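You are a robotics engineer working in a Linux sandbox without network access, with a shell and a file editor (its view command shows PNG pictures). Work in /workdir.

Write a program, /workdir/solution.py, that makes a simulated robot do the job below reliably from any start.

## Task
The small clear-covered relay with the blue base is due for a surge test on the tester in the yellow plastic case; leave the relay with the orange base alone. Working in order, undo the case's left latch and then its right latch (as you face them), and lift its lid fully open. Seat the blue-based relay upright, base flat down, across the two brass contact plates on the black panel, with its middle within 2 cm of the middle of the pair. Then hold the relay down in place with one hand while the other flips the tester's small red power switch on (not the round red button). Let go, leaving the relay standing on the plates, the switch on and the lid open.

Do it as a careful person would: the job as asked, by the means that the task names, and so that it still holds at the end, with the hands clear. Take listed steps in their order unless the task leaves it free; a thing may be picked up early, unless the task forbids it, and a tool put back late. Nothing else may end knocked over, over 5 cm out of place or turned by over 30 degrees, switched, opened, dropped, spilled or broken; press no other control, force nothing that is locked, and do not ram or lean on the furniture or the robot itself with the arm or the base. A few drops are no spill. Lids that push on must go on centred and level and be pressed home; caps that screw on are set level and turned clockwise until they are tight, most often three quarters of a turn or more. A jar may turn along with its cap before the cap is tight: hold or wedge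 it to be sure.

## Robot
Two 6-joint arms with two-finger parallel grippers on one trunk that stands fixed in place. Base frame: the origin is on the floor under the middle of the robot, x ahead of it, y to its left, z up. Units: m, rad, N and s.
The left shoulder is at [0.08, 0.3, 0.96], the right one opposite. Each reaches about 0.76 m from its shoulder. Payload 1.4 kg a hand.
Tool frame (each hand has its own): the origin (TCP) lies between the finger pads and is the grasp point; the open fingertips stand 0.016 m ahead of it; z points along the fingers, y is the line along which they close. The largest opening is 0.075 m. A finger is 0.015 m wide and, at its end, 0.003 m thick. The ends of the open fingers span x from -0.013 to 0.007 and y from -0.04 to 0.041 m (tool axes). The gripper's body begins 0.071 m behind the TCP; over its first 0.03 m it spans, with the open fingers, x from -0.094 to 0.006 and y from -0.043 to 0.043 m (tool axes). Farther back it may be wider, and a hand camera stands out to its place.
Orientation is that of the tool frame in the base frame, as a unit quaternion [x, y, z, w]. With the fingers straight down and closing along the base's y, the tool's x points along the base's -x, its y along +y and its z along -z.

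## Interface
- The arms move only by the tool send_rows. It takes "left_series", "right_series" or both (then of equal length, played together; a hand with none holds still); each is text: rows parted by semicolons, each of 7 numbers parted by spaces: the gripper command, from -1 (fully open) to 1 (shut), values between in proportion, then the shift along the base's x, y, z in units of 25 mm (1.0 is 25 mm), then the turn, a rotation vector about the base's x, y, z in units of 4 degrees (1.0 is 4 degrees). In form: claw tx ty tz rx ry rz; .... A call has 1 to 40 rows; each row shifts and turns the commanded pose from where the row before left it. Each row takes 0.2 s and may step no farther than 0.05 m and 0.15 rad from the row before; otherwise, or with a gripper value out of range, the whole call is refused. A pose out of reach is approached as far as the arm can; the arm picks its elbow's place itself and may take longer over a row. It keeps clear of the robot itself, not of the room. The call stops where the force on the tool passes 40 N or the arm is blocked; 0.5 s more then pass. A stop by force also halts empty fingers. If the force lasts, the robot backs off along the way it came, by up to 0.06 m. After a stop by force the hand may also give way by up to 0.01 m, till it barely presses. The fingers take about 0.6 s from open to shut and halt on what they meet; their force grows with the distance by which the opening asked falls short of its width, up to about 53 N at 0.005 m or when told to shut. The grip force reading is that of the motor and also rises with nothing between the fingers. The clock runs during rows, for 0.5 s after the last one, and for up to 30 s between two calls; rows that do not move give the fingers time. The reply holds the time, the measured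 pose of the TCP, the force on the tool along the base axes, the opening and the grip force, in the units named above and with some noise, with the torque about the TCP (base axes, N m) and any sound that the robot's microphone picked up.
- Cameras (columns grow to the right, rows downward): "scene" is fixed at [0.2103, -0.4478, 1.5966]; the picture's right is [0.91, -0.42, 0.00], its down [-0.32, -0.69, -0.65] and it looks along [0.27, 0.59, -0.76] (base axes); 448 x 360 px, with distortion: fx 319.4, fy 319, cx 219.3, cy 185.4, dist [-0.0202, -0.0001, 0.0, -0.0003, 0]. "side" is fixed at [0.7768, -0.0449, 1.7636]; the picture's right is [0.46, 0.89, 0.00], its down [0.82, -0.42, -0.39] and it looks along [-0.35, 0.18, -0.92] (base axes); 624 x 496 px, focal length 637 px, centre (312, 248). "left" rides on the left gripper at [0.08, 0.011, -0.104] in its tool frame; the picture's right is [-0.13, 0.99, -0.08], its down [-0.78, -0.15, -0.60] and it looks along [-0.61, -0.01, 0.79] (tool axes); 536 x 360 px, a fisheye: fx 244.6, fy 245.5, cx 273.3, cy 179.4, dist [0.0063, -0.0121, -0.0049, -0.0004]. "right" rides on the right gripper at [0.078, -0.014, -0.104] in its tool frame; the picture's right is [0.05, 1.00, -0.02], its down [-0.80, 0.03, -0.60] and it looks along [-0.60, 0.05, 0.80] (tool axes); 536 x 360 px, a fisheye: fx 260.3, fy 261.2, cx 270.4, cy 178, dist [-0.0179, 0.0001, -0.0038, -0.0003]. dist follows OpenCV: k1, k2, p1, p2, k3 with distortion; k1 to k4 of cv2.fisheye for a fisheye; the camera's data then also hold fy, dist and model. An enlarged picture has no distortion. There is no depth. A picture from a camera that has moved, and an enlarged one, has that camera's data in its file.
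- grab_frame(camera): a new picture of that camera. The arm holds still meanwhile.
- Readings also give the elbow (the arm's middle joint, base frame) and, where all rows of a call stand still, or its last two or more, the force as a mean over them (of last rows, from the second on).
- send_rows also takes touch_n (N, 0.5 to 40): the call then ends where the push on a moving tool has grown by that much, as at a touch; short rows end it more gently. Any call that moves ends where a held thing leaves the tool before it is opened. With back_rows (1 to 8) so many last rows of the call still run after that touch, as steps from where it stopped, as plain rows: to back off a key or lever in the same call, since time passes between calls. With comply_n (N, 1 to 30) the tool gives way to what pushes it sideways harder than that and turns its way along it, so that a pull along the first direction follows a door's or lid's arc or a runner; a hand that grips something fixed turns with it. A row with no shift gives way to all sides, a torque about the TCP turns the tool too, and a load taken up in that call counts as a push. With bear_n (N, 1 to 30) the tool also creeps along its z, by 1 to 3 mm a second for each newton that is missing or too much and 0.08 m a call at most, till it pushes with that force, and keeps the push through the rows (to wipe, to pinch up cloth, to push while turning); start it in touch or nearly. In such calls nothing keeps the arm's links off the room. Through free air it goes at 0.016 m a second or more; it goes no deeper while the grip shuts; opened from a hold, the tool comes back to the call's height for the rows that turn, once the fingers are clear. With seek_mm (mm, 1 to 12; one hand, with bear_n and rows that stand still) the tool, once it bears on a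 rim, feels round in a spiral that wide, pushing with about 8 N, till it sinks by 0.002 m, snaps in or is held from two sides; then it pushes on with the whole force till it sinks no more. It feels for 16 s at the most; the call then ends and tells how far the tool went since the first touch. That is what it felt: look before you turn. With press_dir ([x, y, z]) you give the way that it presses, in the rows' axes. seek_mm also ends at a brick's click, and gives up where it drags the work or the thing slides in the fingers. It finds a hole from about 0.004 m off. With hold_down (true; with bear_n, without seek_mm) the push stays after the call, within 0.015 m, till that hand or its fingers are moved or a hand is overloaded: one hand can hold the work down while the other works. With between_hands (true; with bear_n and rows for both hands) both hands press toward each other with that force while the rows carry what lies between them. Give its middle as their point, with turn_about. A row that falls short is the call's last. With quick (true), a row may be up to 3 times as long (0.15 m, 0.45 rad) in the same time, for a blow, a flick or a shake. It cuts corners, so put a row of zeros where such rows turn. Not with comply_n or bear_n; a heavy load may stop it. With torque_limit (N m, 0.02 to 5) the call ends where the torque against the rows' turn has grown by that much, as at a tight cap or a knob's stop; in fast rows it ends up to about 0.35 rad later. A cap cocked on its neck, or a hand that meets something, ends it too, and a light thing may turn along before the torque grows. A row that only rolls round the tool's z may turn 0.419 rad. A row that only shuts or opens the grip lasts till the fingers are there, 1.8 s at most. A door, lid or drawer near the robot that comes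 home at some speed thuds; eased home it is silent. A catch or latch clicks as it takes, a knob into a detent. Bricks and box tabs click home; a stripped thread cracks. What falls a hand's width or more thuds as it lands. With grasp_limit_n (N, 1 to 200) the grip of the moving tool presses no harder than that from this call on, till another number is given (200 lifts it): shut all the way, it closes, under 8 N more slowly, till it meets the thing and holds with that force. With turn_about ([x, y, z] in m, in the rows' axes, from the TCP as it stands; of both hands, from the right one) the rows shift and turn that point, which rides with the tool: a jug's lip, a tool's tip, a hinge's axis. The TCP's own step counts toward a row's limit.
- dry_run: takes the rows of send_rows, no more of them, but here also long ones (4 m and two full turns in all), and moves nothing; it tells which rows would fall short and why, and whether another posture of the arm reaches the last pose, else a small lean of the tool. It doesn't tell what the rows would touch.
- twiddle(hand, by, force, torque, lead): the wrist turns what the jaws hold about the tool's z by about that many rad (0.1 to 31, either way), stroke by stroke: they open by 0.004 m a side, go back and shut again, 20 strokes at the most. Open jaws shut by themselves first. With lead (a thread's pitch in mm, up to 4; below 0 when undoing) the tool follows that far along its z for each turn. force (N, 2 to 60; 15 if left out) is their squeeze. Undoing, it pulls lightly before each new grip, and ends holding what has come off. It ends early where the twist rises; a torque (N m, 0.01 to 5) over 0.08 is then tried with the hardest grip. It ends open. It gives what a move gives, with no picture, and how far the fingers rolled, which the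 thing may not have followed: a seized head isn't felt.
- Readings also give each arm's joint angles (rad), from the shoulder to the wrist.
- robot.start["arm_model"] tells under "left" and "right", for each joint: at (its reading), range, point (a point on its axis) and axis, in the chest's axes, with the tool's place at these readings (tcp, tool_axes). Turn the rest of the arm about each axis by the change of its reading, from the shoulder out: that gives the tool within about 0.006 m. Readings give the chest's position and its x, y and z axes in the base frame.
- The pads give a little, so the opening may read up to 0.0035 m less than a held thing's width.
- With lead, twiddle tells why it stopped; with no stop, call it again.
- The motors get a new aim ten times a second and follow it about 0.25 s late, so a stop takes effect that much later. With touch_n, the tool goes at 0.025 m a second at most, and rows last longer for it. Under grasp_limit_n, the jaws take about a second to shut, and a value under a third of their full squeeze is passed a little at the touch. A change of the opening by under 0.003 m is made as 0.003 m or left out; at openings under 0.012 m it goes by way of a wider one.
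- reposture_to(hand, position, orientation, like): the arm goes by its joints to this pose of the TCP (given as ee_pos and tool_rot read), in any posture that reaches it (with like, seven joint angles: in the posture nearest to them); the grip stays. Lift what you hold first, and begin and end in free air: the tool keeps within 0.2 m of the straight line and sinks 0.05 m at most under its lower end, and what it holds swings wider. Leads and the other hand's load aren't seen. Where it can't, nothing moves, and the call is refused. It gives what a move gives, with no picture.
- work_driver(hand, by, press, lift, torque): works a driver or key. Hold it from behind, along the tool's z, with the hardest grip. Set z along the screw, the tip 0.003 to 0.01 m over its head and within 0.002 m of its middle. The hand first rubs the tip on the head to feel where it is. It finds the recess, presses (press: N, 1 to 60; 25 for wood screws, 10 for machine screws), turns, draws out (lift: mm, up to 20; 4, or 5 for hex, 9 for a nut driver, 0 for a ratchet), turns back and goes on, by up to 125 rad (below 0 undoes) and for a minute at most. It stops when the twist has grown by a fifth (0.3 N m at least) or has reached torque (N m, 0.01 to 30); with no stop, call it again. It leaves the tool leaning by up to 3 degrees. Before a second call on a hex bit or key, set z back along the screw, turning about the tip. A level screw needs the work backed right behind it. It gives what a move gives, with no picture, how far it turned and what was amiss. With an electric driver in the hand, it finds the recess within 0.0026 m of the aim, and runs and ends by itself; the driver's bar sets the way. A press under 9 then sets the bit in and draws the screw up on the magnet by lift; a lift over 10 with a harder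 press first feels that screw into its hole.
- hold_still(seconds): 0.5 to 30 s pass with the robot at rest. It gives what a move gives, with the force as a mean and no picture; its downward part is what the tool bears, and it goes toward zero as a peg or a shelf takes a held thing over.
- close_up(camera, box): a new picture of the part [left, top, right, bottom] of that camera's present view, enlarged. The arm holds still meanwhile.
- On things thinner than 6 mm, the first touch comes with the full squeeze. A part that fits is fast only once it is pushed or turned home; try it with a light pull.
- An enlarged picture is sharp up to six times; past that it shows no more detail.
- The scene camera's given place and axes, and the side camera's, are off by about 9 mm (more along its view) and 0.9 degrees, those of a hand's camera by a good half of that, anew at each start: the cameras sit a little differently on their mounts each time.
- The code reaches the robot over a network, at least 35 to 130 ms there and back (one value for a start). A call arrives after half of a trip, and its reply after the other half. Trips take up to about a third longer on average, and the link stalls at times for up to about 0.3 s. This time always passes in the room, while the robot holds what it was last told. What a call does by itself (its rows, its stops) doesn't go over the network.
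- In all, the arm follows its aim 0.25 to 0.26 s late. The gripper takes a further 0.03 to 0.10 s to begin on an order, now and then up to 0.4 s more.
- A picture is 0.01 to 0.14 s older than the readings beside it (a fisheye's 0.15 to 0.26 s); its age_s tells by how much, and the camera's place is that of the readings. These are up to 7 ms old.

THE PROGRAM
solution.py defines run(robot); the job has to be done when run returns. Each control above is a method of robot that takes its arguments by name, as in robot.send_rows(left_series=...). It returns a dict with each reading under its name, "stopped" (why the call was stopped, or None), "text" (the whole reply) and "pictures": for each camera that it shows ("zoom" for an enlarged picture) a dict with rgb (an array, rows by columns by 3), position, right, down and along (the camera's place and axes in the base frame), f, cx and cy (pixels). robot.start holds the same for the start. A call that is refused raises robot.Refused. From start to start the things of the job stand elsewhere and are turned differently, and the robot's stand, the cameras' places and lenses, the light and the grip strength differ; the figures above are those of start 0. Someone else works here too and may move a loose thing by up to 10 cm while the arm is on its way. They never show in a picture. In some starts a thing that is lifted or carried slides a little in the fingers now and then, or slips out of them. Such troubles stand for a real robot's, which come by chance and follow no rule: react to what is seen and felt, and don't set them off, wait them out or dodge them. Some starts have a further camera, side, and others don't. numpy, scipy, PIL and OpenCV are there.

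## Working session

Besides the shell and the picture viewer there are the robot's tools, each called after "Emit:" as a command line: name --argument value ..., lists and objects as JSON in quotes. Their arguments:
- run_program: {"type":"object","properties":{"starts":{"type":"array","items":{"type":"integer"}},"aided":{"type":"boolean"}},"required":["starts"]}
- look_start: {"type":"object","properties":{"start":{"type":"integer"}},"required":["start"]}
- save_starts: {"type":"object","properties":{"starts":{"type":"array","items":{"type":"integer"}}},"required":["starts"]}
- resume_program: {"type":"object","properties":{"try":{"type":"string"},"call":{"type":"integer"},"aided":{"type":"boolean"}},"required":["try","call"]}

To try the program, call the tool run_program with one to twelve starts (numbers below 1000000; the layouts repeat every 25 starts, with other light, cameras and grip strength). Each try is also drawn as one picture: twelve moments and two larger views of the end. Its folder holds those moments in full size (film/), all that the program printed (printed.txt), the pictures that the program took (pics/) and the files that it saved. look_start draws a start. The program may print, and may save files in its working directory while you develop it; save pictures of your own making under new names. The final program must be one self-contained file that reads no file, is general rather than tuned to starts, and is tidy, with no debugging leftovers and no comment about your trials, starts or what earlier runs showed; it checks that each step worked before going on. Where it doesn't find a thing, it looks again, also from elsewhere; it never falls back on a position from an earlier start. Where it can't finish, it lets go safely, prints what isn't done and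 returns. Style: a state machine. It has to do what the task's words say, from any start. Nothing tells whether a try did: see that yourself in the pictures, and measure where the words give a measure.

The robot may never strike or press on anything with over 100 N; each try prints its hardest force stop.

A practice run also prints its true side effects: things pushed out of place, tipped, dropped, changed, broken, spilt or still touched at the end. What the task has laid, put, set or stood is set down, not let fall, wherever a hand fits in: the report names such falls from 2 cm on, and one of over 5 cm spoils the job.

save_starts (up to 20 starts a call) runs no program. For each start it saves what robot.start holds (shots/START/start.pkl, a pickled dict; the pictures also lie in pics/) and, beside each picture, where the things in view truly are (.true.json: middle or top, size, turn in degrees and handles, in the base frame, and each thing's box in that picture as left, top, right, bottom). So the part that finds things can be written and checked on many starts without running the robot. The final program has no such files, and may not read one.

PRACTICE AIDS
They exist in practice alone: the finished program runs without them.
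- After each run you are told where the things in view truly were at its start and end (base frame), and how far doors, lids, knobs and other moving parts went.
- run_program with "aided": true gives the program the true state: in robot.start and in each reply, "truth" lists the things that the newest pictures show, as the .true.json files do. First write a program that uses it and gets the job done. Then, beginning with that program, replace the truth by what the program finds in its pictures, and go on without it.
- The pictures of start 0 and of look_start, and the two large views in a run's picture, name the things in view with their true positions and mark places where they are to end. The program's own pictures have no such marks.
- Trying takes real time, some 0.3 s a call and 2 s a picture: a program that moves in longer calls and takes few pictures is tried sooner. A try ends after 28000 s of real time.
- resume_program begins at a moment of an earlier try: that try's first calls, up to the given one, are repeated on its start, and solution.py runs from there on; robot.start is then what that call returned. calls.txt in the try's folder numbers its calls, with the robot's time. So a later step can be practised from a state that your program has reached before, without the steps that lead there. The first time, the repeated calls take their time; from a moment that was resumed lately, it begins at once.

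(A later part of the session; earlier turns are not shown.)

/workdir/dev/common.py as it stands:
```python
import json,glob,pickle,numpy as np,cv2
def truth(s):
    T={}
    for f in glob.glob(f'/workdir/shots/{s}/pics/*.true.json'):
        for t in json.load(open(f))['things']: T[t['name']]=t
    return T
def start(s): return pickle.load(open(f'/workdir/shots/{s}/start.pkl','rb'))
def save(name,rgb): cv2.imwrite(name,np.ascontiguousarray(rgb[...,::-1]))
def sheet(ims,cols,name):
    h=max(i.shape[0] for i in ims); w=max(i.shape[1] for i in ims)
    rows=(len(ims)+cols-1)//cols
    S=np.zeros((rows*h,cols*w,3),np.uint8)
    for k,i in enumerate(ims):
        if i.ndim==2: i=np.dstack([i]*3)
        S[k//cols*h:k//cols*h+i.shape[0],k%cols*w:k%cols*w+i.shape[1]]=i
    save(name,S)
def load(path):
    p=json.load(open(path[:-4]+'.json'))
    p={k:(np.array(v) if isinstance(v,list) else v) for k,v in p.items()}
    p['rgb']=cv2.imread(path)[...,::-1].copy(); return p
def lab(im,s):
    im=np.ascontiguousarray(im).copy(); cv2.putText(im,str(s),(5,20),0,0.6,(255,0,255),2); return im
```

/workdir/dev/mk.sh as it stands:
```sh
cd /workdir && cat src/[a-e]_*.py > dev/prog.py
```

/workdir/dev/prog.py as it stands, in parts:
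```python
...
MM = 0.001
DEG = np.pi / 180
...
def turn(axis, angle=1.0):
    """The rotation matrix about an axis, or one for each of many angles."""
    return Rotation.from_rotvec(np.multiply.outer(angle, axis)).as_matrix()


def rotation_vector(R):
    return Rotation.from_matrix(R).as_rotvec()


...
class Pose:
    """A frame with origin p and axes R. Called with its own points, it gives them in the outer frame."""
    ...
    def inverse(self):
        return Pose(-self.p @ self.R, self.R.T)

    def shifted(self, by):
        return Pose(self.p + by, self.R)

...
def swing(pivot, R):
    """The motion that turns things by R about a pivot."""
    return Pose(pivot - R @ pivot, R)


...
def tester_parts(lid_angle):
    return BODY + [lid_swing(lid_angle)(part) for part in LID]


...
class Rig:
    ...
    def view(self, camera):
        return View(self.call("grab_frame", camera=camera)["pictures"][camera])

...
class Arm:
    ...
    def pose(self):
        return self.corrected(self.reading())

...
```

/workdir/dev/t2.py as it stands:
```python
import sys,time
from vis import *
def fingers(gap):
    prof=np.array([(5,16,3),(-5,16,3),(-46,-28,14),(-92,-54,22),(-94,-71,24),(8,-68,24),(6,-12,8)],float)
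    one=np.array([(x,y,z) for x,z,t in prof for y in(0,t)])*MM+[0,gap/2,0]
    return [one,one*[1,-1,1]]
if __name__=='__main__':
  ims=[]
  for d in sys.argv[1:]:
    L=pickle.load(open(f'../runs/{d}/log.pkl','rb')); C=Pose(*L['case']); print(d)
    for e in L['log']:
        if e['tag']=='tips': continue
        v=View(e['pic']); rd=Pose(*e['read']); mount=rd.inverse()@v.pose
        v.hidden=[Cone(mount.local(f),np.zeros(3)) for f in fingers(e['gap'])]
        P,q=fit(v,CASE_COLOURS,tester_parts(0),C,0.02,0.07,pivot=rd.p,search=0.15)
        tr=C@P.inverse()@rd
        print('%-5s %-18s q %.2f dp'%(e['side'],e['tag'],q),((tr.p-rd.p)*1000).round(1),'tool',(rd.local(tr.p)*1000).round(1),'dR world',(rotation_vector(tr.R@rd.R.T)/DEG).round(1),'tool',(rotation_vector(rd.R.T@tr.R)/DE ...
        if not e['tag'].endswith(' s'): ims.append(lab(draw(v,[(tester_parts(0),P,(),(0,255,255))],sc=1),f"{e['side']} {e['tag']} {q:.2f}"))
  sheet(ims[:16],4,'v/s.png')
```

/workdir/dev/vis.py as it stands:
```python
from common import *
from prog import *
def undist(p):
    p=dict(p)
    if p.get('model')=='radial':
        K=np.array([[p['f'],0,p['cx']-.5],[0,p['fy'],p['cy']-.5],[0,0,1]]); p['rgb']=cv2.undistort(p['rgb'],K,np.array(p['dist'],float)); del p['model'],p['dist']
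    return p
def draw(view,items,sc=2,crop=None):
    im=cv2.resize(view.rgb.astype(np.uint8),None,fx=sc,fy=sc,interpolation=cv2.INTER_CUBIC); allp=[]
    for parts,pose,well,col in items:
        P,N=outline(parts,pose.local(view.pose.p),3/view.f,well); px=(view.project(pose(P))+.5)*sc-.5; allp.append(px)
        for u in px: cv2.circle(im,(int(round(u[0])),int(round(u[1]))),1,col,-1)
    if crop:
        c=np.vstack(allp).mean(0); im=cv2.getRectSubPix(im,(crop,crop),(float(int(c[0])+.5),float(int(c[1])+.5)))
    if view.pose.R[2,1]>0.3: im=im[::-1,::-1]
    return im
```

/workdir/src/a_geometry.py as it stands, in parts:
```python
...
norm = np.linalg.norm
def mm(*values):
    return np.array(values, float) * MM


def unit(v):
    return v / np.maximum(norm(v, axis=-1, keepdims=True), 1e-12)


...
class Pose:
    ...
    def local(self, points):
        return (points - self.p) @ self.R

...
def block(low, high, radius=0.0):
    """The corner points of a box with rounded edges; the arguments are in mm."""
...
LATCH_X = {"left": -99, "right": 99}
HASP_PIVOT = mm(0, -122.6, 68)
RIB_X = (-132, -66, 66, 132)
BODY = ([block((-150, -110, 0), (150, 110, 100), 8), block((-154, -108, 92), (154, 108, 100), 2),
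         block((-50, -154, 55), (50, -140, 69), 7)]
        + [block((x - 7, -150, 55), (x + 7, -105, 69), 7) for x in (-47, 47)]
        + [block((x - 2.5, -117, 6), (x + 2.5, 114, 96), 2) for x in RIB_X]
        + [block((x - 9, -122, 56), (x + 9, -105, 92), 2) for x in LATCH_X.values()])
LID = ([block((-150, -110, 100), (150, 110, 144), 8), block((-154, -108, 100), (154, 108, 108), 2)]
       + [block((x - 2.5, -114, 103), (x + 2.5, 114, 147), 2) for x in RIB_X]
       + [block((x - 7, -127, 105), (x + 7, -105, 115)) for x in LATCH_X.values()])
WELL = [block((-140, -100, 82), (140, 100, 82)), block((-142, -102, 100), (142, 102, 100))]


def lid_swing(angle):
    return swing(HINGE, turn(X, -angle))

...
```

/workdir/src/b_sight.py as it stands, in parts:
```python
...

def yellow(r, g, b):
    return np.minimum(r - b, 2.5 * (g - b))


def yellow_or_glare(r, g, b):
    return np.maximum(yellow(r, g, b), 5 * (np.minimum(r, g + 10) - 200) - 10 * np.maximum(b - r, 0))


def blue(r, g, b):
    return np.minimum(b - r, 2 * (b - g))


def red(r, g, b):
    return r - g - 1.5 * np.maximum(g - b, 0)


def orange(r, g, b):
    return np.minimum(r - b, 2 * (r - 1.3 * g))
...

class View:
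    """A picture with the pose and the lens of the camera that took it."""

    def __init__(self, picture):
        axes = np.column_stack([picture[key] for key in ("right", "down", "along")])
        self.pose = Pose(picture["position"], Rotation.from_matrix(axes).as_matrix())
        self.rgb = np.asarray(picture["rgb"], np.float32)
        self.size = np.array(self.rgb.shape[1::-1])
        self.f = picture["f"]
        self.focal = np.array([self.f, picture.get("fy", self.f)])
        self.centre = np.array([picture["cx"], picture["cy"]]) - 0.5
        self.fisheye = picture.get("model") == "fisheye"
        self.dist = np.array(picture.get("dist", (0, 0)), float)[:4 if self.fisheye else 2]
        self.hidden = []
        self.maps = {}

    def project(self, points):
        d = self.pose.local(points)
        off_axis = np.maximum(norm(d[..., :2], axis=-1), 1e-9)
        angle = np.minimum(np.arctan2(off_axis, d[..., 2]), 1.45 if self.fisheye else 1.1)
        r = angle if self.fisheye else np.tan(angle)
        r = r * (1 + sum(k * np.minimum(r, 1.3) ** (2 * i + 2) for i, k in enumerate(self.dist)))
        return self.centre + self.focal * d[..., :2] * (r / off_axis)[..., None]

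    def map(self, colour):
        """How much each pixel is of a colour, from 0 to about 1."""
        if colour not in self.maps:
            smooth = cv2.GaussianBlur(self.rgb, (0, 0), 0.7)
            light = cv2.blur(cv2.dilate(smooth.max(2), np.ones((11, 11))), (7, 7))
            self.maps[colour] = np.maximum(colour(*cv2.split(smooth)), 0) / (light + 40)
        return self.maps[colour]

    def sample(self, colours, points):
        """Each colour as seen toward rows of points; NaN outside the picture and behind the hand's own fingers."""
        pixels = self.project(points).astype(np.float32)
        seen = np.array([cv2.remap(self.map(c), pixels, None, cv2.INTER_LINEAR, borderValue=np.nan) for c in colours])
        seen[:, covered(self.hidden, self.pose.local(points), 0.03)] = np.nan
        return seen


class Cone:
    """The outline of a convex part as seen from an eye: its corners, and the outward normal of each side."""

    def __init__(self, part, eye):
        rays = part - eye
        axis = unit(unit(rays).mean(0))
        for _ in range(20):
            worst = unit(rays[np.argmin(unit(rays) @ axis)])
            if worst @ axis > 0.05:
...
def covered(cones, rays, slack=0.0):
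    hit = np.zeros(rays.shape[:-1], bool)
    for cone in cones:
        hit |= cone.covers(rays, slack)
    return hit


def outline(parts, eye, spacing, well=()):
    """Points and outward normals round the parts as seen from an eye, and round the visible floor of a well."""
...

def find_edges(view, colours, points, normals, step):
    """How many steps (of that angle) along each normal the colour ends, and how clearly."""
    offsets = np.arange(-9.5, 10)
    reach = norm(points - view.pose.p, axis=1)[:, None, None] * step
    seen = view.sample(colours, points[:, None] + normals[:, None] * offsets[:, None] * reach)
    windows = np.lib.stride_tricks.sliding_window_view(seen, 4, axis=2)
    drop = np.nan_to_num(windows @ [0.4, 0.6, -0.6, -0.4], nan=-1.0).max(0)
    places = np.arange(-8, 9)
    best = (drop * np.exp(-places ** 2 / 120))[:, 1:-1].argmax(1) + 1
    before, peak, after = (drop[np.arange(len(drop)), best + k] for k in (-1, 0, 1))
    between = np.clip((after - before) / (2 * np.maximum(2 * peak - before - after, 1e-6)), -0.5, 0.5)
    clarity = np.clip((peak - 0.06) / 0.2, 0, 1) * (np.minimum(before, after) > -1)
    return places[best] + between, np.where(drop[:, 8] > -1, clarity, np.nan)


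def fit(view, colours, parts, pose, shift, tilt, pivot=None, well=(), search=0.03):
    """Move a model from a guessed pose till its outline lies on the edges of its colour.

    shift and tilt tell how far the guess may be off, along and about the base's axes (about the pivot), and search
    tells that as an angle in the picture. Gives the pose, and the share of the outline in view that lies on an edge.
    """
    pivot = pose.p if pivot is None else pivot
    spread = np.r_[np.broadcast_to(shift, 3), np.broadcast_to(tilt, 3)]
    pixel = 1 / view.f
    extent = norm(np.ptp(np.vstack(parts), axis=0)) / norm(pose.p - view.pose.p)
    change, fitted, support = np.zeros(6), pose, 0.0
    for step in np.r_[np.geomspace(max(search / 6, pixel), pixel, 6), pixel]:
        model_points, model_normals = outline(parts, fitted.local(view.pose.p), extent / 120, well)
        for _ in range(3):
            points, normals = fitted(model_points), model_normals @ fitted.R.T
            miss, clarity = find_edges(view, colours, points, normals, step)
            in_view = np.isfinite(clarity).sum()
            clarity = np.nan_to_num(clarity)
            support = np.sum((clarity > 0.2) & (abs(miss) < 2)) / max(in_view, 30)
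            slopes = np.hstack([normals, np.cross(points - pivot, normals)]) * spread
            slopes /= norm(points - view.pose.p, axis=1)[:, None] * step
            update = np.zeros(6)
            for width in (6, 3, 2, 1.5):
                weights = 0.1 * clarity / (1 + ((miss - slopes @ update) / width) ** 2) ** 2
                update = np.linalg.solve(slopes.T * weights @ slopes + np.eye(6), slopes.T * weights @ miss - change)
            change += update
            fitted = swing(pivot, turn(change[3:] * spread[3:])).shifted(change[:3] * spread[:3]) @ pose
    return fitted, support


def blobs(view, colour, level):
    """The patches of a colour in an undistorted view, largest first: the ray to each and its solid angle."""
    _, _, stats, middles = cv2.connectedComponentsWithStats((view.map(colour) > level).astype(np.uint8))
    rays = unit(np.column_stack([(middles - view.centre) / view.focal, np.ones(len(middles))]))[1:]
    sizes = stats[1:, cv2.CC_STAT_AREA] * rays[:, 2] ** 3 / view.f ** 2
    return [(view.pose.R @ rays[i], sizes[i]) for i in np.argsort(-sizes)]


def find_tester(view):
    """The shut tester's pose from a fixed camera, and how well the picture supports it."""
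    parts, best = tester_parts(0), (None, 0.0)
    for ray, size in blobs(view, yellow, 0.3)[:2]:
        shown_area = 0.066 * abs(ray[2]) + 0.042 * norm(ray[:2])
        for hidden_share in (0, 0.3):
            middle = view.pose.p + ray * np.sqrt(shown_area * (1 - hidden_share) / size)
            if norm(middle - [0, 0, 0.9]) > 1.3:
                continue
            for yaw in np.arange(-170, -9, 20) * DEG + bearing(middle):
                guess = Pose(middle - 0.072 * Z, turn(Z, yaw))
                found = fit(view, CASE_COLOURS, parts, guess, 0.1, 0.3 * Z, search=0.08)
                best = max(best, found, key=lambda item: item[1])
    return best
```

View /workdir/dev/v/s.png

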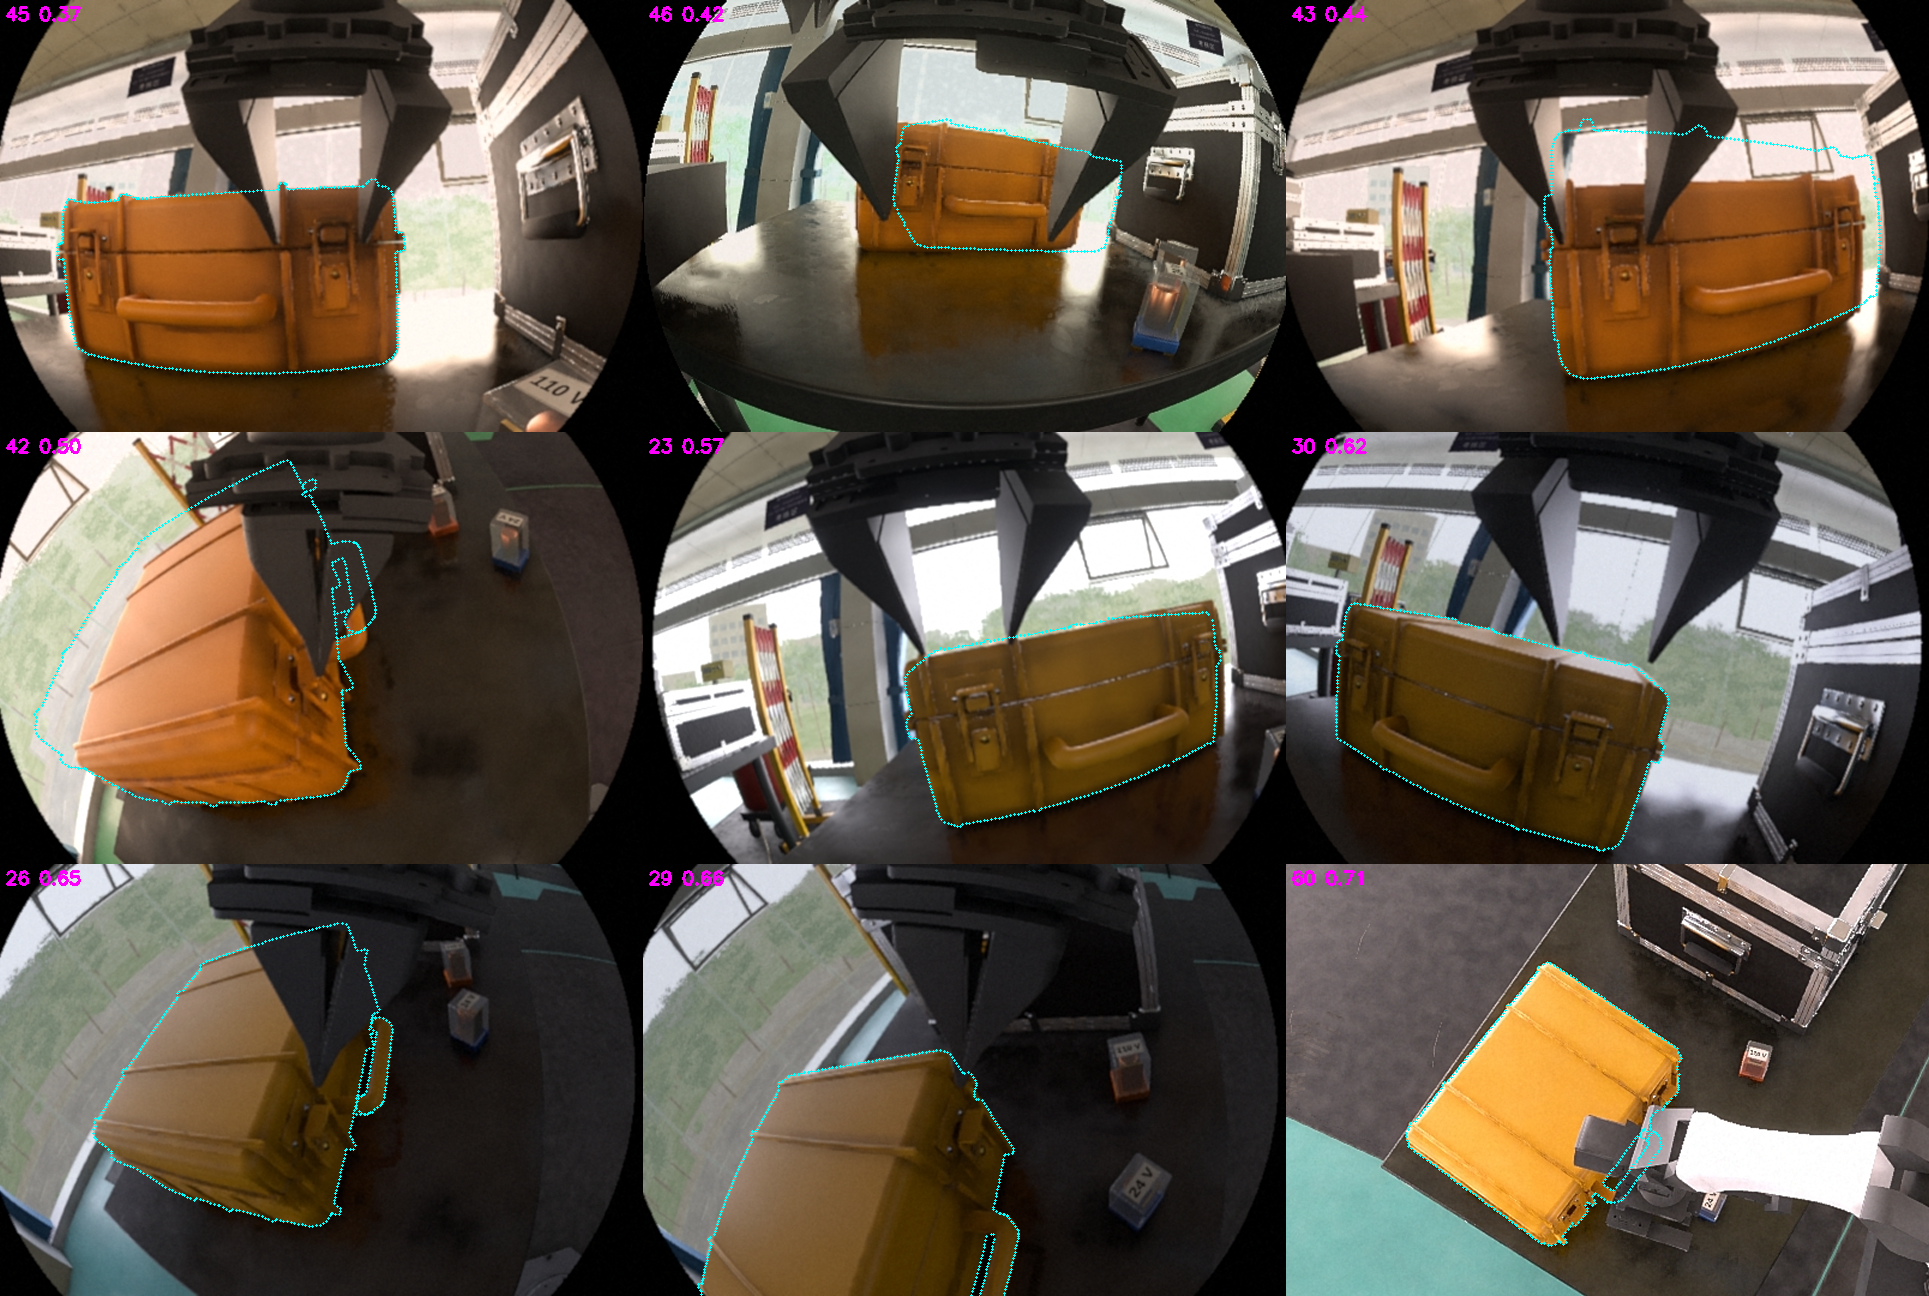

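```bash
cd /workdir/src && python3 - <<'EOF'
s=open('b_sight.py').read()
a=s.index('def yellow'); b=s.index('class View')
s=s[:a]+'''def yellow(r, g, b):
    return np.minimum(np.minimum(r - b, 2.5 * (g - b)), 4 * (r - 0.85 * g)) / (r + 30)


def blue(r, g, b):
    return np.minimum(b - r, 2 * (b - g)) / (b + 15)


def red(r, g, b):
    return (r - g - 1.5 * np.maximum(g - b, 0)) / (r + 30)


def orange(r, g, b):
    return np.minimum(r - b, 2 * (r - 1.3 * g)) / (r + 30)


'''+s[b:]
a=s.index('    def map('); b=s.index('class Cone')
s=s[:a]+'''    def sample(self, points):
        """Red, green and blue as seen toward rows of points; NaN outside the picture and behind the fingers."""
        pixels = self.project(points).astype(np.float32)
        seen = cv2.remap(self.rgb, pixels, None, cv2.INTER_LINEAR, borderValue=(np.nan,) * 3)
        rays = unit(self.pose.local(points))
        seen[covered(self.hidden, rays, 0.03) | (rays[..., 2] < self.edge_of_field)] = np.nan
        return np.moveaxis(seen, -1, 0)


'''+s[b:]
s=s.replace('self.rgb = np.asarray(picture["rgb"], np.float32)','self.rgb = cv2.GaussianBlur(np.asarray(picture["rgb"], np.float32), (0, 0), 0.7)')
s=s.replace('''        self.maps = {}
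''','''        self.edge_of_field = np.cos(0.47 * self.size[0] / self.f) if self.fisheye else 0.0
''')
a=s.index('def find_edges'); b=s.index('def fit(')
s=s[:a]+'''def find_edges(view, colour, points, normals, step):
    """How many steps (of that angle) along each normal the colour ends, and how clearly (NaN: out of view)."""
    reach = norm(points - view.pose.p, axis=1)[:, None, None] * step
    seen = view.sample(points[:, None] + normals[:, None] * np.arange(-11.5, 12)[:, None] * reach)
    windows = np.lib.stride_tricks.sliding_window_view(seen, 8, axis=2)
    tint = np.clip(colour(*windows), 0.1, 1)
    drop = tint[..., :3].max(-1) - tint[..., 5:].mean(-1)
    slope = norm(windows @ [0, 0, 0.3, 0.7, -0.7, -0.3, 0, 0], axis=0)
    slope /= norm(np.nan_to_num(seen), axis=0).max(1, keepdims=True) + 30
    strength = np.nan_to_num(np.sqrt(slope) * np.clip(drop / 0.3, 0, 1), nan=-1.0)
    places = np.arange(-8, 9)
    best = (strength * np.exp(-places ** 2 / 200))[:, 1:-1].argmax(1) + 1
    before, peak, after = (strength[np.arange(len(best)), best + k] for k in (-1, 0, 1))
    between = np.clip((after - before) / (2 * np.maximum(2 * peak - before - after, 1e-6)), -0.5, 0.5)
    clarity = np.clip((peak - 0.08) / 0.25, 0, 1) * (np.minimum(before, after) > -1)
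    return places[best] + between, np.where(strength[:, 7:10].min(1) > -1, clarity, np.nan)


'''+s[b:]
s=s.replace('def fit(view, colours,','def fit(view, colour,').replace('find_edges(view, colours,','find_edges(view, colour,').replace('CASE_COLOURS','yellow').replace('view.map(colour)','colour(*cv2.split(view.rgb))')
s=s.replace('blobs(view, yellow, 0.3)','blobs(view, yellow, 0.35)')
open('b_sight.py','w').write(s)
s=open('a_geometry.py').read()
a=s.index('RIB_X ='); b=s.index('WELL =')
s=s[:a]+'''RIB_X = (-132, -66, 66, 132)
HANDLE = mm(0, -146.5, 61.5)
HANDLE_KNOTS = [block((x - 8, y - 8, 53.5), (x + 8, y + 8, 69.5), 8)
                for x, y in ((-50, -105), (-50, -139.5), (-43, -146.5), (43, -146.5), (50, -139.5), (50, -105))]
BODY = ([np.vstack([block((-150.5, -111, 0), (150.5, 110, 90), 15), block((-150.5, -111, 90), (150.5, 110, 100), 3)]),
         block((-154.7, -110, 93), (154.7, 110, 100), 2)]
        + [np.vstack(pair) for pair in zip(HANDLE_KNOTS, HANDLE_KNOTS[1:])]
        + [block((x - 3, -120, 11.5), (x + 3, -105, 97.5), 2) for x in RIB_X]
        + [block((x - 9, -124.5, 60), (x + 9, -105, 92), 2) for x in LATCH_X.values()])
LID = ([np.vstack([block((-150.5, -111, 104), (150.5, 110, 144), 10), block((-150.5, -111, 100), (150.5, 110, 106), 3)]),
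        block((-154.7, -110, 100), (154.7, 110, 107), 2)]
       + [block((x - 3, -117, 103), (x + 3, 110, 146.8), 3) for x in RIB_X]
       + [block((x - 7, -127, 105), (x + 7, -105, 115)) for x in LATCH_X.values()])
'''+s[b:]
open('a_geometry.py','w').write(s)
EOF
cd /workdir && sh dev/mk.sh && cd dev && sed -i 's/CASE_COLOURS/yellow/g' *.py && python3 t2.py 018_start6 018_start18 018_start9 018_start20 017_start0 | grep -v ' s  '
```

```text
018_start6
left  survey             q 0.86 dp [ -5.9 -10.   -0.4] tool [10.9 -3.6 -1.6] dR world [ 0.2  1.4 -1.7] tool [-0.7  0.9  1.8]
left  latch left 90      q 0.97 dp [-4.8 -6.2  2.4] tool [ 5.2 -4.4 -4.6] dR world [ 0.8  2.3 -1.2] tool [-0.9  1.5  2. ]
left  lid left           q 0.92 dp [ 1.3 -9.8 -0.7] tool [ 6.2 -0.9 -7.6] dR world [ 0.1  2.7 -1.2] tool [-0.6 -0.2  2.9]
left  latch right 90     q 0.94 dp [-10.3  -8.8   4.3] tool [ 9.1 -5.6 -9.4] dR world [ 1.1  0.4 -2.2] tool [-1.  -0.8  2.1]
left  lid right          q 0.89 dp [  3.9 -13.1  -2. ] tool [ 9.2 -3.4 -9.6] dR world [ 0.2  2.6 -1.1] tool [-0.6 -0.3  2.8]
right survey             q 0.84 dp [  9.3 -20.2 -26.5] tool [ 30.1 -16.2   5.5] dR world [-4.2  1.7 -0.5] tool [0.5 4.5 0.3]
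018_start18
left  survey             q 0.81 dp [-4.8 -0.  -2.5] tool [ 5.2 -1.5 -0.2] dR world [3.2 2.7 1.9] tool [-2.8  3.5 -0.5]
left  latch left 90      q 0.93 dp [-1.1  2.2  3.1] tool [ 2.4  1.7 -2.6] dR world [3.8 0.4 1.2] tool [-1.8  3.6  0.7]
left  lid left           q 0.95 dp [ 0.9 -4.2  2.2] tool [-0.8 -3.9 -2.7] dR world [ 4.2 -1.3 -0.3] tool [-1.3 -3.6  2.2]
right survey             q 0.79 dp [-7.9  6.5  7. ] tool [-0.9  9.8 -7.6] dR world [-2.8 -2.2  0.3] tool [ 2.9 -0.3 -2.1]
right latch left -90     q 0.98 dp [-5.7  0.4  2.8] tool [-3.7  2.7 -4.3] dR world [-1.7 -2.5  1.7] tool [ 0.9  1.8 -2.8]
right latch left 90      q 0.80 dp [-2.8  8.4  3.3] tool [ 8.3  4.1 -1.8] dR world [-2.2 -2.8  1.7] tool [-0.9 -2.4 -3.1]
right lid left           q 0.80 dp [-20.3  -6.8   1.1] tool [ 10.6   6.8 -17.4] dR world [-0.1 -5.2 -0.5] tool [ 2.2 -4.1 -2.4]
right latch right -90    q 0.92 dp [-6.5  2.7  3.6] tool [-5.4  2.  -5.4] dR world [-2.4 -1.5  1.6] tool [ 0.3  1.6 -2.8]
right latch right 90     q 0.75 dp [-1.   7.2  2.2] tool [ 6.3  4.2 -0.2] dR world [-2.4 -2.4  1.3] tool [-0.4 -2.3 -2.8]
right lid right          q 0.73 dp [-24.6  -5.7  -6.9] tool [ 18.7  10.2 -15.3] dR world [ 1.3 -7.8 -1.6] tool [ 3.3 -7.  -2.1]
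018_start9
left  survey             q 0.89 dp [ 2.6 12.7 -4.5] tool [ 5.  12.5  3. ] dR world [2.4 4.3 2.3] tool [-0.9  4.9 -2.1]
left  latch left 90      q 0.91 dp [10.5 12.   0.6] tool [ 5.8 12.6  7.9] dR world [3.8 1.7 2.1] tool [-0.4  4.6  0.6]
left  lid left           q 0.99 dp [ 5.2 15.7 -1.1] tool [-6.6 10.5 10.9] dR world [3.5 0.9 0.7] tool [-2.6 -1.1  2.3]
right survey             q 0.75 dp [ 1.4 -8.1 -3.5] tool [ 4.  -7.7  2.3] dR world [-1.4  2.2 -2.8] tool [1.1 2.6 2.6]
right latch left -90     q 0.89 dp [ 0.9 -6.7 -7.9] tool [5.9 6.3 5.8] dR world [-1.1  1.7 -2.3] tool [-2.   0.8  2.2]
right latch left 90      q 0.87 dp [ 1.1 -8.8 -6.2] tool [-7.6 -6.8  3.7] dR world [-1.9  2.8 -2.1] tool [ 3.4 -0.7  2. ]
right lid left           q 0.97 dp [ 2.5 -9.7 -9.4] tool [ 9.9 -9.3  2.1] dR world [-0.1  2.5 -2.1] tool [0.9 2.1 2.4]
right latch right -90    q 0.89 dp [-5.1  0.9 -7.5] tool [-3.2  6.9  5. ] dR world [-0.2  1.3 -2.9] tool [-1.3  0.8  2.8]
right latch right 90     q 0.83 dp [-2.6 -4.8 -6.6] tool [-2.1 -7.3  3.9] dR world [-0.3  2.9 -2.3] tool [2.5 0.4 2.7]
right lid right          q 0.95 dp [ 0.8 -5.9 -7.1] tool [ 7.5 -5.2  1.7] dR world [ 0.7  3.2 -2.5] tool [0.7 2.1 3.5]
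018_start20
left  survey             q 0.68 dp [-33.   24.1 -25.4] tool [ 46.1 -12.3  -6. ] dR world [  0.5 -10.3   4.2] tool [-9.3 -5.7  2.4]
left  latch left -90     q 0.50 dp [-73.2  20.   25.5] tool [ 20.9  33.5 -69.7] dR world [-1.9 -9.9 -0.2] tool [ 9.4 -2.3  2.7]
left  lid left           q 0.71 dp [-30.5  18.7 -21.4] tool [ 23.5  31.2 -14.3] dR world [-0.8 -7.6  0.9] tool [ 3.8 -6.5  1.5]
right survey             q 0.95 dp [-0.8  0.6 -1. ] tool [1.1 0.5 0.8] dR world [-0.5 -1.4  1. ] tool [ 0.  -1.4 -1. ]
right latch left -90     q 0.88 dp [ 1.1  2.7 -1.6] tool [-2.9  0.6  1.5] dR world [-0.7 -0.5  1. ] tool [ 0.8 -0.  -1.1]
right latch left 90      q 0.70 dp [1.  2.2 0.1] tool [2.4 0.5 0.2] dR world [-1.7  0.2  0.9] tool [-0.2 -1.2 -1.5]
right lid left           q 0.98 dp [-0.8  2.   1.4] tool [-0.3  1.6 -2. ] dR world [-1.  -1.2  0.7] tool [-0.3 -1.5 -0.8]
right latch right -90    q 0.86 dp [1.8 1.2 1.9] tool [-2.  -1.6 -1.3] dR world [ 0.  -0.1  1. ] tool [ 0.1 -0.5 -0.9]
right latch right 90     q 0.68 dp [-2.1  0.9 -3.8] tool [ 0.1 -3.7  2.5] dR world [-1.7 -1.1 -0.1] tool [-1.6 -1.1 -0.4]
right lid right          q 0.99 dp [-1.2 -1.4  1. ] tool [-0.4 -1.7 -1.1] dR world [-0.7 -1.1  0.5] tool [-0.2 -1.3 -0.5]
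017_start0
left  survey             q 0.88 dp [16.6  2.5  1.7] tool [-15.4   5.6   3.9] dR world [-0.6 -2.8  0.8] tool [-0.2 -2.8 -0.8]
left  latch left -90     q 0.72 dp [-4.6 10.9  3.1] tool [-11.5   1.3  -3.9] dR world [-0.  -4.1  0.5] tool [ 4.1  0.4 -0.8]
left  latch left 90      q 0.91 dp [  2.5 -17.2  -0. ] tool [-17.   -3.3  -1.4] dR world [-1.4 -3.2  0.7] tool [-2.6 -1.9 -1.6]
left  lid left           q 0.97 dp [ 0.9 -2.1 19.1] tool [-15.8  -2.3 -10.8] dR world [-1.  -4.3 -0.6] tool [ 1.8 -3.8 -1.6]
left  latch right 90     q 0.91 dp [  4.4 -15.8  -1.2] tool [-16.3   0.5   2. ] dR world [-1.8 -2.   0.5] tool [-1.6 -1.5 -1.6]
left  lid right          q 0.92 dp [ 2.  -4.7 14.8] tool [-12.3  -4.9  -8.4] dR world [-2.3 -2.9 -0.8] tool [ 2.5 -2.  -2. ]
right survey             q 0.68 dp [-46.  -13.7 -21.3] tool [ 47.8  17.6 -12.6] dR world [  1.1 -14.3  -1. ] tool [  6.7 -11.9  -4.3]
right latch left 90      q 0.90 dp [ 0.1 -4.1 -5.3] tool [-3.6 -5.1  2.4] dR world [-2.8 -0.   2. ] tool [ 1.4 -0.3 -3.1]
right lid left           q 0.98 dp [-1.7 -5.1 -6.5] tool [ 7.2 -4.3  0.9] dR world [-2.9 -0.6  1.3] tool [ 0.6  0.4 -3.1]
right latch right -90    q 0.96 dp [-1.6 -1.8 -2. ] tool [1.6 2.6 0.5] dR world [-2.5  0.3  1.8] tool [-0.7  0.9 -2.9]
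right latch right 90     q 0.85 dp [-2.6 -0.7 -2.6] tool [ 0.3 -3.5  1.2] dR world [-1.4  0.2  2.3] tool [ 0.7 -0.1 -2.6]
right lid right          q 0.98 dp [-4.  -6.5 -4.7] tool [ 7.2 -4.9 -2.3] dR world [-2.9 -0.2  1.1] tool [ 0.7  0.7 -3. ]
```

```bash
cd /workdir/dev && cat > t4.py <<'EOF'
import sys,time
from vis import *
from t2 import fingers
R=[]
for d in sorted(glob.glob('../runs/01[78]_*')):
    L=pickle.load(open(f'{d}/log.pkl','rb')); C=Pose(*L['case'])
    for e in L['log']:
        if e['tag']=='tips' or e['tag'].endswith(' s'): continue
        v=View(e['pic']); rd=Pose(*e['read']); mount=rd.inverse()@v.pose
        v.hidden=[Cone(mount.local(f),np.zeros(3)) for f in fingers(e['gap'])]
        P,q=fit(v,yellow,tester_parts(0),C,0.02,0.07,pivot=rd.p,search=0.15)
        R.append((q,lab(draw(v,[(tester_parts(0),P,(),(0,255,255))],sc=1.1),f"{d[-2:]} {e['side']} {e['tag']} {q:.2f}")))
R.sort(key=lambda x:x[0]); sheet([r[1] for r in R[:9]],3,'v/s.png')
EOF
python3 t4.py
```

```text
(no output)
```

View /workdir/dev/v/s.png

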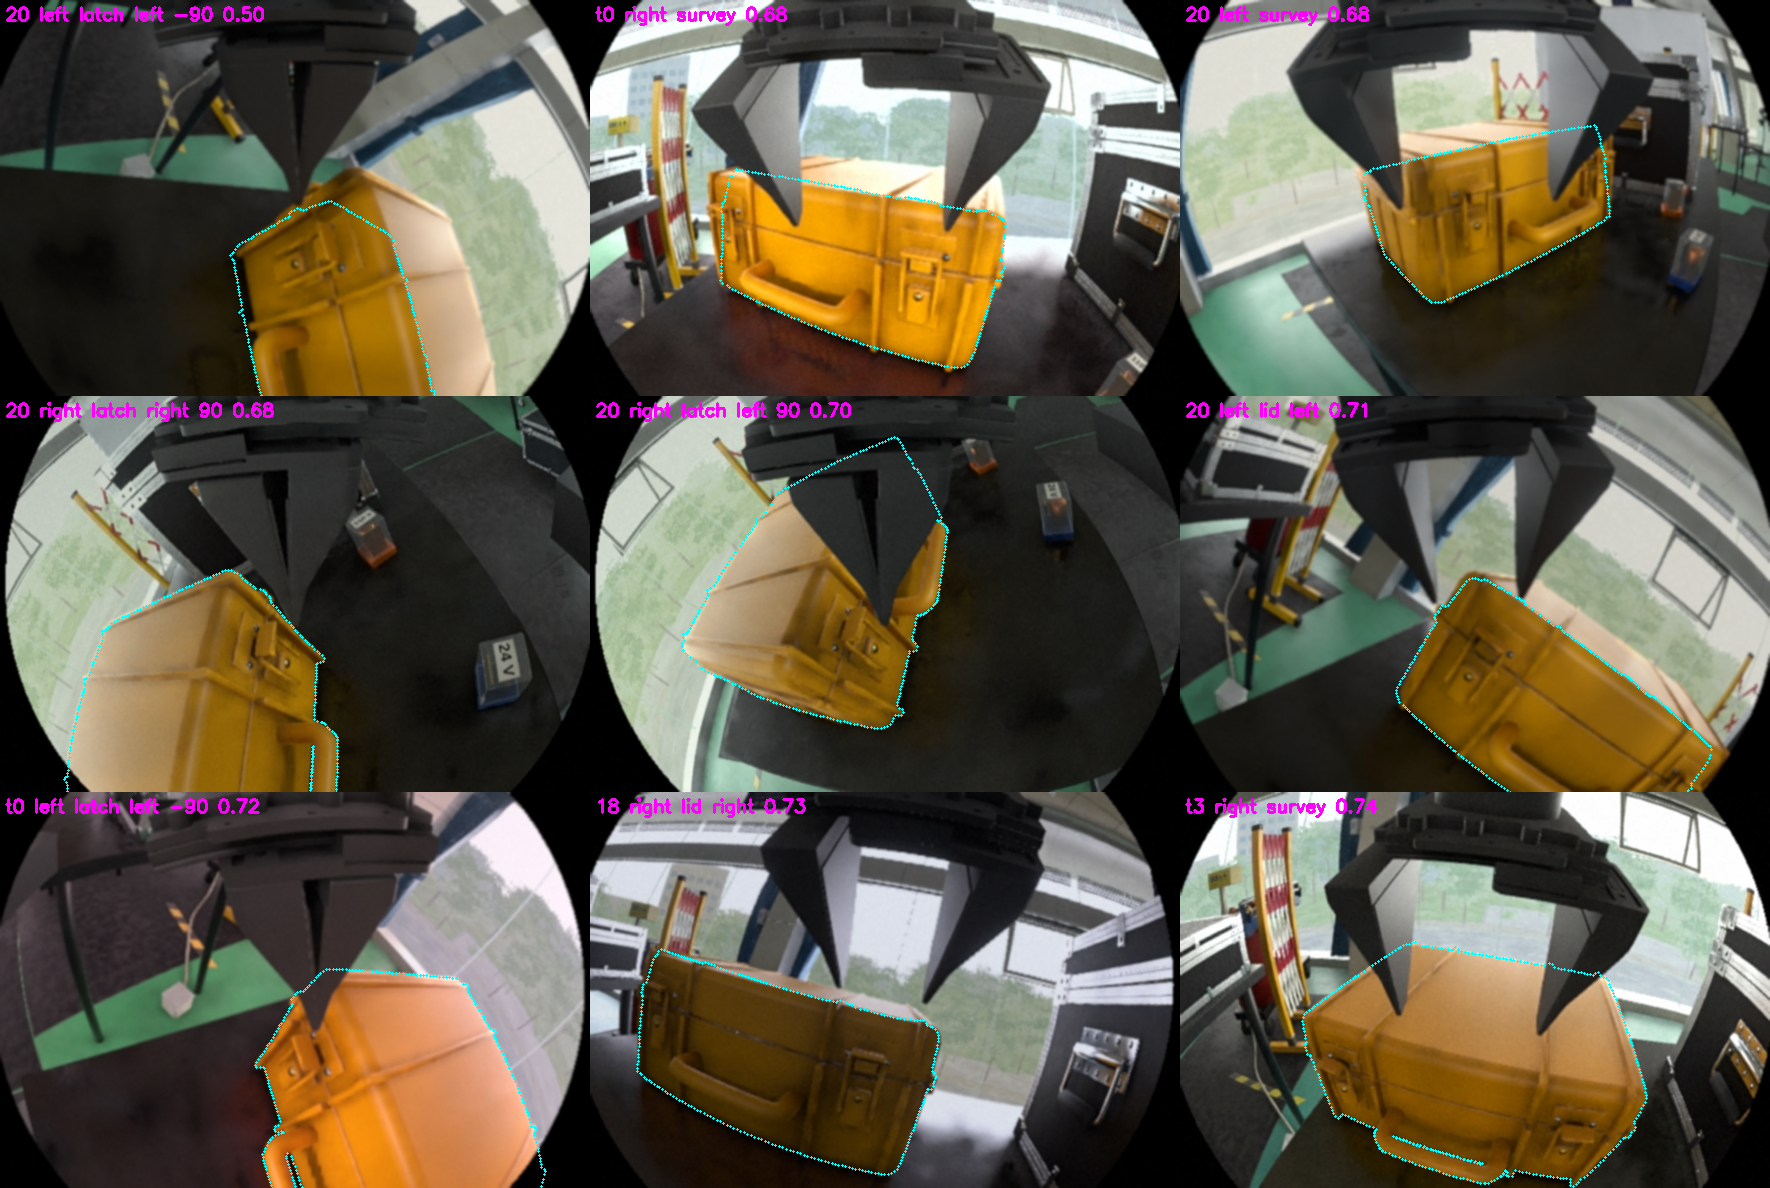

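```bash
cd /workdir/src && python3 - <<'EOF'
s=open('b_sight.py').read()
s=s.replace("4 * (r - 0.85 * g)) / (r + 30)","4 * (r - 0.9 * g)) / (r + 100)").replace('blobs(view, yellow, 0.35)','blobs(view, yellow, 0.27)')
a=s.index('def find_edges'); b=s.index('def blobs(')
s=s[:a]+'''EDGE_PLACES = np.arange(-8, 9)


def edge_profiles(view, colour, points, normals, step):
    """How clearly the colour ends at each of EDGE_PLACES, in steps of that angle along each point's normal."""
    reach = norm(points - view.pose.p, axis=1)[:, None, None] * step
    seen = view.sample(points[:, None] + normals[:, None] * np.arange(-11.5, 12)[:, None] * reach)
    tint = np.lib.stride_tricks.sliding_window_view(np.log(np.clip(colour(*seen), 0.08, 1) + 0.1), 8, axis=1)
    fading = tint[..., :3].max(-1) - tint[..., 5:].mean(-1)
    windows = np.lib.stride_tricks.sliding_window_view(seen, 8, axis=2)
    slope = norm(windows @ [0, 0, 0.2, 0.8, -0.8, -0.2, 0, 0], axis=0)
    slope /= norm(np.nan_to_num(seen), axis=0).max(1, keepdims=True) + 30
    strength = slope * np.clip(fading / 0.4, 0, 1)
    padded = np.pad(strength, ((0, 0), (2, 2)), "edge")
    nearby = np.lib.stride_tricks.sliding_window_view(padded, 5, axis=1).max(-1)
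    return (strength / (nearby + 1e-6)) ** 3 * nearby / (nearby + 0.02)


def fit(view, colour, parts, guess, shift, tilt, pivot=None, well=(), search=0.03, starts=1):
    """Move a model from a guessed pose till its outline lies on the edges of its colour.

    shift and tilt tell how far the guess may be off, along and about the base's axes (about the pivot), and search
    tells that as an angle in the picture. Gives the pose and its support: how much of the outline lies on an edge.
    """
    pivot = guess.p if pivot is None else pivot
    spread = np.r_[np.broadcast_to(shift, 3), np.broadcast_to(tilt, 3)]
    pixel = 1 / view.f
    spacing = np.arctan(norm(np.ptp(np.vstack(parts), axis=0)) / norm(guess.p - view.pose.p)) / 100

    def moved(change):
        return swing(pivot, turn(change[3:] * spread[3:])).shifted(change[:3] * spread[:3]) @ guess

    results = []
    for change in np.vstack([np.zeros(6), np.random.default_rng(0).normal(0, 0.7, (starts - 1, 6))]):
        for step in np.r_[np.geomspace(max(search / 6, pixel), pixel, 5), pixel]:
            pose, before = moved(change), change
            points, normals = outline(parts, pose.local(view.pose.p), spacing, well)
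            points, normals = pose(points), normals @ pose.R.T
            edges = edge_profiles(view, colour, points, normals, step)
            in_view, edges = np.isfinite(edges[:, 8]).sum(), np.nan_to_num(edges)
            slopes = np.hstack([normals, np.cross(points - pivot, normals)]) * spread
            slopes /= norm(points - view.pose.p, axis=1)[:, None] * step
            for width in np.geomspace(4, 1, 12):
                apart = EDGE_PLACES - (slopes @ (change - before))[:, None]
                pull = edges * np.exp(-(apart / width) ** 2 / 2)
                miss = (pull * apart).sum(1) / (pull.sum(1) + 1e-9)
                weighted = slopes.T * 0.1 * pull.max(1)
                change = change + np.linalg.solve(weighted @ slopes + np.eye(6), weighted @ miss - change)
        support = (edges * (abs(apart) < 1.5)).max(1).sum() / max(in_view, 0.3 * len(points))
        results.append((moved(change), support - 0.003 * change @ change))
    return max(results, key=lambda result: result[1])


'''+s[b:]
open('b_sight.py','w').write(s)
EOF
cd /workdir && sh dev/mk.sh && cd dev && cat > t4.py <<'EOF'
import sys,time
from vis import *
from t2 import fingers
R=[];Z_=[];out=[];t=time.time()
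for d in sorted(glob.glob('../runs/01[78]_*')):
    L=pickle.load(open(f'{d}/log.pkl','rb')); C=Pose(*L['case'])
    for e in L['log']:
        if e['tag']=='tips' or e['tag'].endswith(' s'): continue
        v=View(e['pic']); rd=Pose(*e['read']); mount=rd.inverse()@v.pose
        v.hidden=[Cone(mount.local(f),np.zeros(3)) for f in fingers(e['gap'])]
        P,q=fit(v,yellow,tester_parts(0),C.shifted(np.random.default_rng(len(R)).normal(0,0.01,3)),0.02,0.05,pivot=rd.p,search=0.1,starts=6); tr=C@P.inverse()@rd
        name=f"{d[-2:]} {e['side'][0]} {e['tag']} {q:.2f}"; out.append((d,e,P,q,v,C))
        print('%-28s'%name,(rd.local(tr.p)*1000).round(),(rotation_vector(rd.R.T@tr.R)/DEG).round(1),end='\n' if len(R)%2 else '\t| ')
        R.append((q,lab(draw(v,[(tester_parts(0),P,(),(0,255,255))],sc=1.1),name)))
        x=-99 if 'left' in e['tag'] or (e['tag']=='survey' and e['side']=='left') else 99
        xs,zs=np.meshgrid(np.arange(-30,30,1/3)+x,np.arange(135,75,-1/3)); im=np.moveaxis(np.nan_to_num(v.sample(P(np.dstack([xs,xs*0-114,zs])*MM))),0,-1); im=(im*min(2,255/im.max())).astype(np.uint8).copy()
        for dx in(-15,15): cv2.drawMarker(im,(90+3*dx,3*(135-116)),(0,255,255),markerSize=9)
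        Z_.append(lab(im,len(Z_)))
print(time.time()-t); pickle.dump(out,open('t4.pkl','wb'))
R.sort(key=lambda x:x[0]); sheet([r[1] for r in R[:6]],3,'v/s.png'); sheet(Z_,10,'v/z.png')
EOF
python3 t4.py
```

```text
t0 l survey 0.82             [-15.   6.   4.] [-0.2 -2.8 -0.7]	| t0 l latch left -90 0.83     [-11.   0.  -5.] [ 3.8  0.4 -0.5]
t0 l latch left 90 0.83      [-17.  -3.  -2.] [-2.3 -2.  -1.4]	| t0 l lid left 0.87           [-16.  -2. -11.] [ 1.8 -3.7 -1.6]
t0 l latch right 90 0.84     [-17.   1.   2.] [-1.4 -1.2 -1.5]	| t0 l lid right 0.86          [-13.  -5.  -8.] [ 2.3 -1.8 -2.1]
t0 r survey 0.77             [ 7. -4. -3.] [ 0.4  1.3 -2.5]	| t0 r latch left 90 0.82      [-4. -6.  3.] [ 1.3 -0.3 -3. ]
t0 r lid left 0.88           [ 7. -4.  1.] [ 0.7  0.6 -3. ]	| t0 r latch right -90 0.87    [2. 3. 1.] [-0.7  0.8 -2.8]
t0 r latch right 90 0.84     [ 1. -3.  1.] [ 0.8 -0.3 -2.7]	| t0 r lid right 0.89          [ 8. -5. -2.] [ 0.6  0.5 -3. ]
t3 l survey 0.80             [ 7. -8. -6.] [ 0.2 -1.  -1.6]	| t3 l lid left 0.87           [ 9. -1. -5.] [ 1.2  0.4 -1.4]
t3 r survey 0.80             [ 7. 10. -6.] [-2.3  0.2  2.2]	| t3 r latch left -90 0.83     [ 7. 12. -1.] [-1.1 -0.4  1.9]
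t3 r latch left 90 0.85      [ 6.  7. -6.] [0.  1.7 1.7]	| t3 r lid left 0.90           [ 9.  6. -6.] [-2.1  0.3  2.2]
t3 r latch right -90 0.83    [ 4. 11. -4.] [-0.8 -1.4  2.1]	| t3 r latch right 90 0.89     [ 7.  8. -7.] [-1.   2.1  1.8]
t3 r lid right 0.88          [ 8.  7. -7.] [-1.8 -0.4  2.4]	| 18 l survey 0.79             [ 5. -1. -0.] [-2.7  3.6 -0.6]
18 l latch left 90 0.83      [ 3.  2. -3.] [-1.6  3.4  0.8]	| 18 l lid left 0.88           [-1. -4. -3.] [-1.4 -3.4  2.3]
18 r survey 0.82             [-1.  6. -6.] [ 1.9 -0.2 -2.2]	| 18 r latch left -90 0.89     [-3.  2. -4.] [ 0.8  1.6 -2.7]
18 r latch left 90 0.82      [ 9.  5. -2.] [-0.7 -2.4 -3. ]	| 18 r lid left 0.77           [ 10.   8. -18.] [ 2.7 -3.9 -2.1]
18 r latch right -90 0.85    [-5.  2. -5.] [ 0.3  1.6 -2.8]	| 18 r latch right 90 0.85     [ 6.  4. -0.] [-0.4 -2.  -2.8]
18 r lid right 0.68          [ 16.  13. -17.] [ 4.  -6.  -2.1]	| 20 l survey 0.81             [11. 12.  3.] [-2.2  3.3 -0.4]
20 l latch left -90 0.82     [-11.  12.   6.] [-2.7 -1.9  0.9]	| 20 l lid left 0.82           [-2. 17.  5.] [-3.3 -0.1  0.9]
20 r survey 0.88             [1. 0. 1.] [-0.  -1.4 -1. ]	| 20 r latch left -90 0.88     [-3.  1.  1.] [ 0.8  0.1 -1. ]
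20 r latch left 90 0.81      [ 0. -1. -0.] [-0.8 -0.4 -1.4]	| 20 r lid left 0.90           [-1.  2. -2.] [-0.2 -1.1 -0.7]
20 r latch right -90 0.87    [-2. -0. -1.] [ 0.4 -0.4 -0.9]	| 20 r latch right 90 0.81     [-2. -2.  1.] [-0.9 -0.1 -0.8]
20 r lid right 0.90          [-1. -2. -1.] [-0.2 -1.1 -0.6]	| t6 l survey 0.80             [11. -4. -2.] [-0.9  1.   1.8]
t6 l latch left 90 0.83      [ 5. -5. -4.] [-1.1  1.5  2. ]	| t6 l lid left 0.86           [ 6. -1. -8.] [-0.5 -0.1  2.9]
t6 l latch right 90 0.87     [  8.  -5. -10.] [-0.8 -0.2  2.4]	| t6 l lid right 0.83          [ 10.  -3. -10.] [-0.5 -0.2  3. ]
t6 r survey 0.38             [  7. -29. -51.] [-0.8 -3.  -0.1]	| t9 l survey 0.83             [ 6. 13.  3.] [-0.9  4.8 -2.1]
t9 l latch left 90 0.85      [ 6. 12.  8.] [-0.5  4.6  0.7]	| t9 l lid left 0.90           [-7. 10. 11.] [-2.6 -1.1  2.3]
t9 r survey 0.83             [ 3. -8.  2.] [1.1 2.8 2.6]	| t9 r latch left -90 0.86     [5. 6. 5.] [-2.   1.5  2.1]
t9 r latch left 90 0.85      [-8. -8.  4.] [ 3.  -0.5  1.9]	| t9 r lid left 0.88           [11. -9.  2.] [0.8 1.9 2.4]
t9 r latch right -90 0.85    [-0.  5.  4.] [-1.8  0.2  2.5]	| t9 r latch right 90 0.85     [-2. -7.  4.] [2.7 0.6 2.8]
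t9 r lid right 0.88          [ 8. -6.  2.] [0.3 2.1 3.3]	| 36.90131950378418
```

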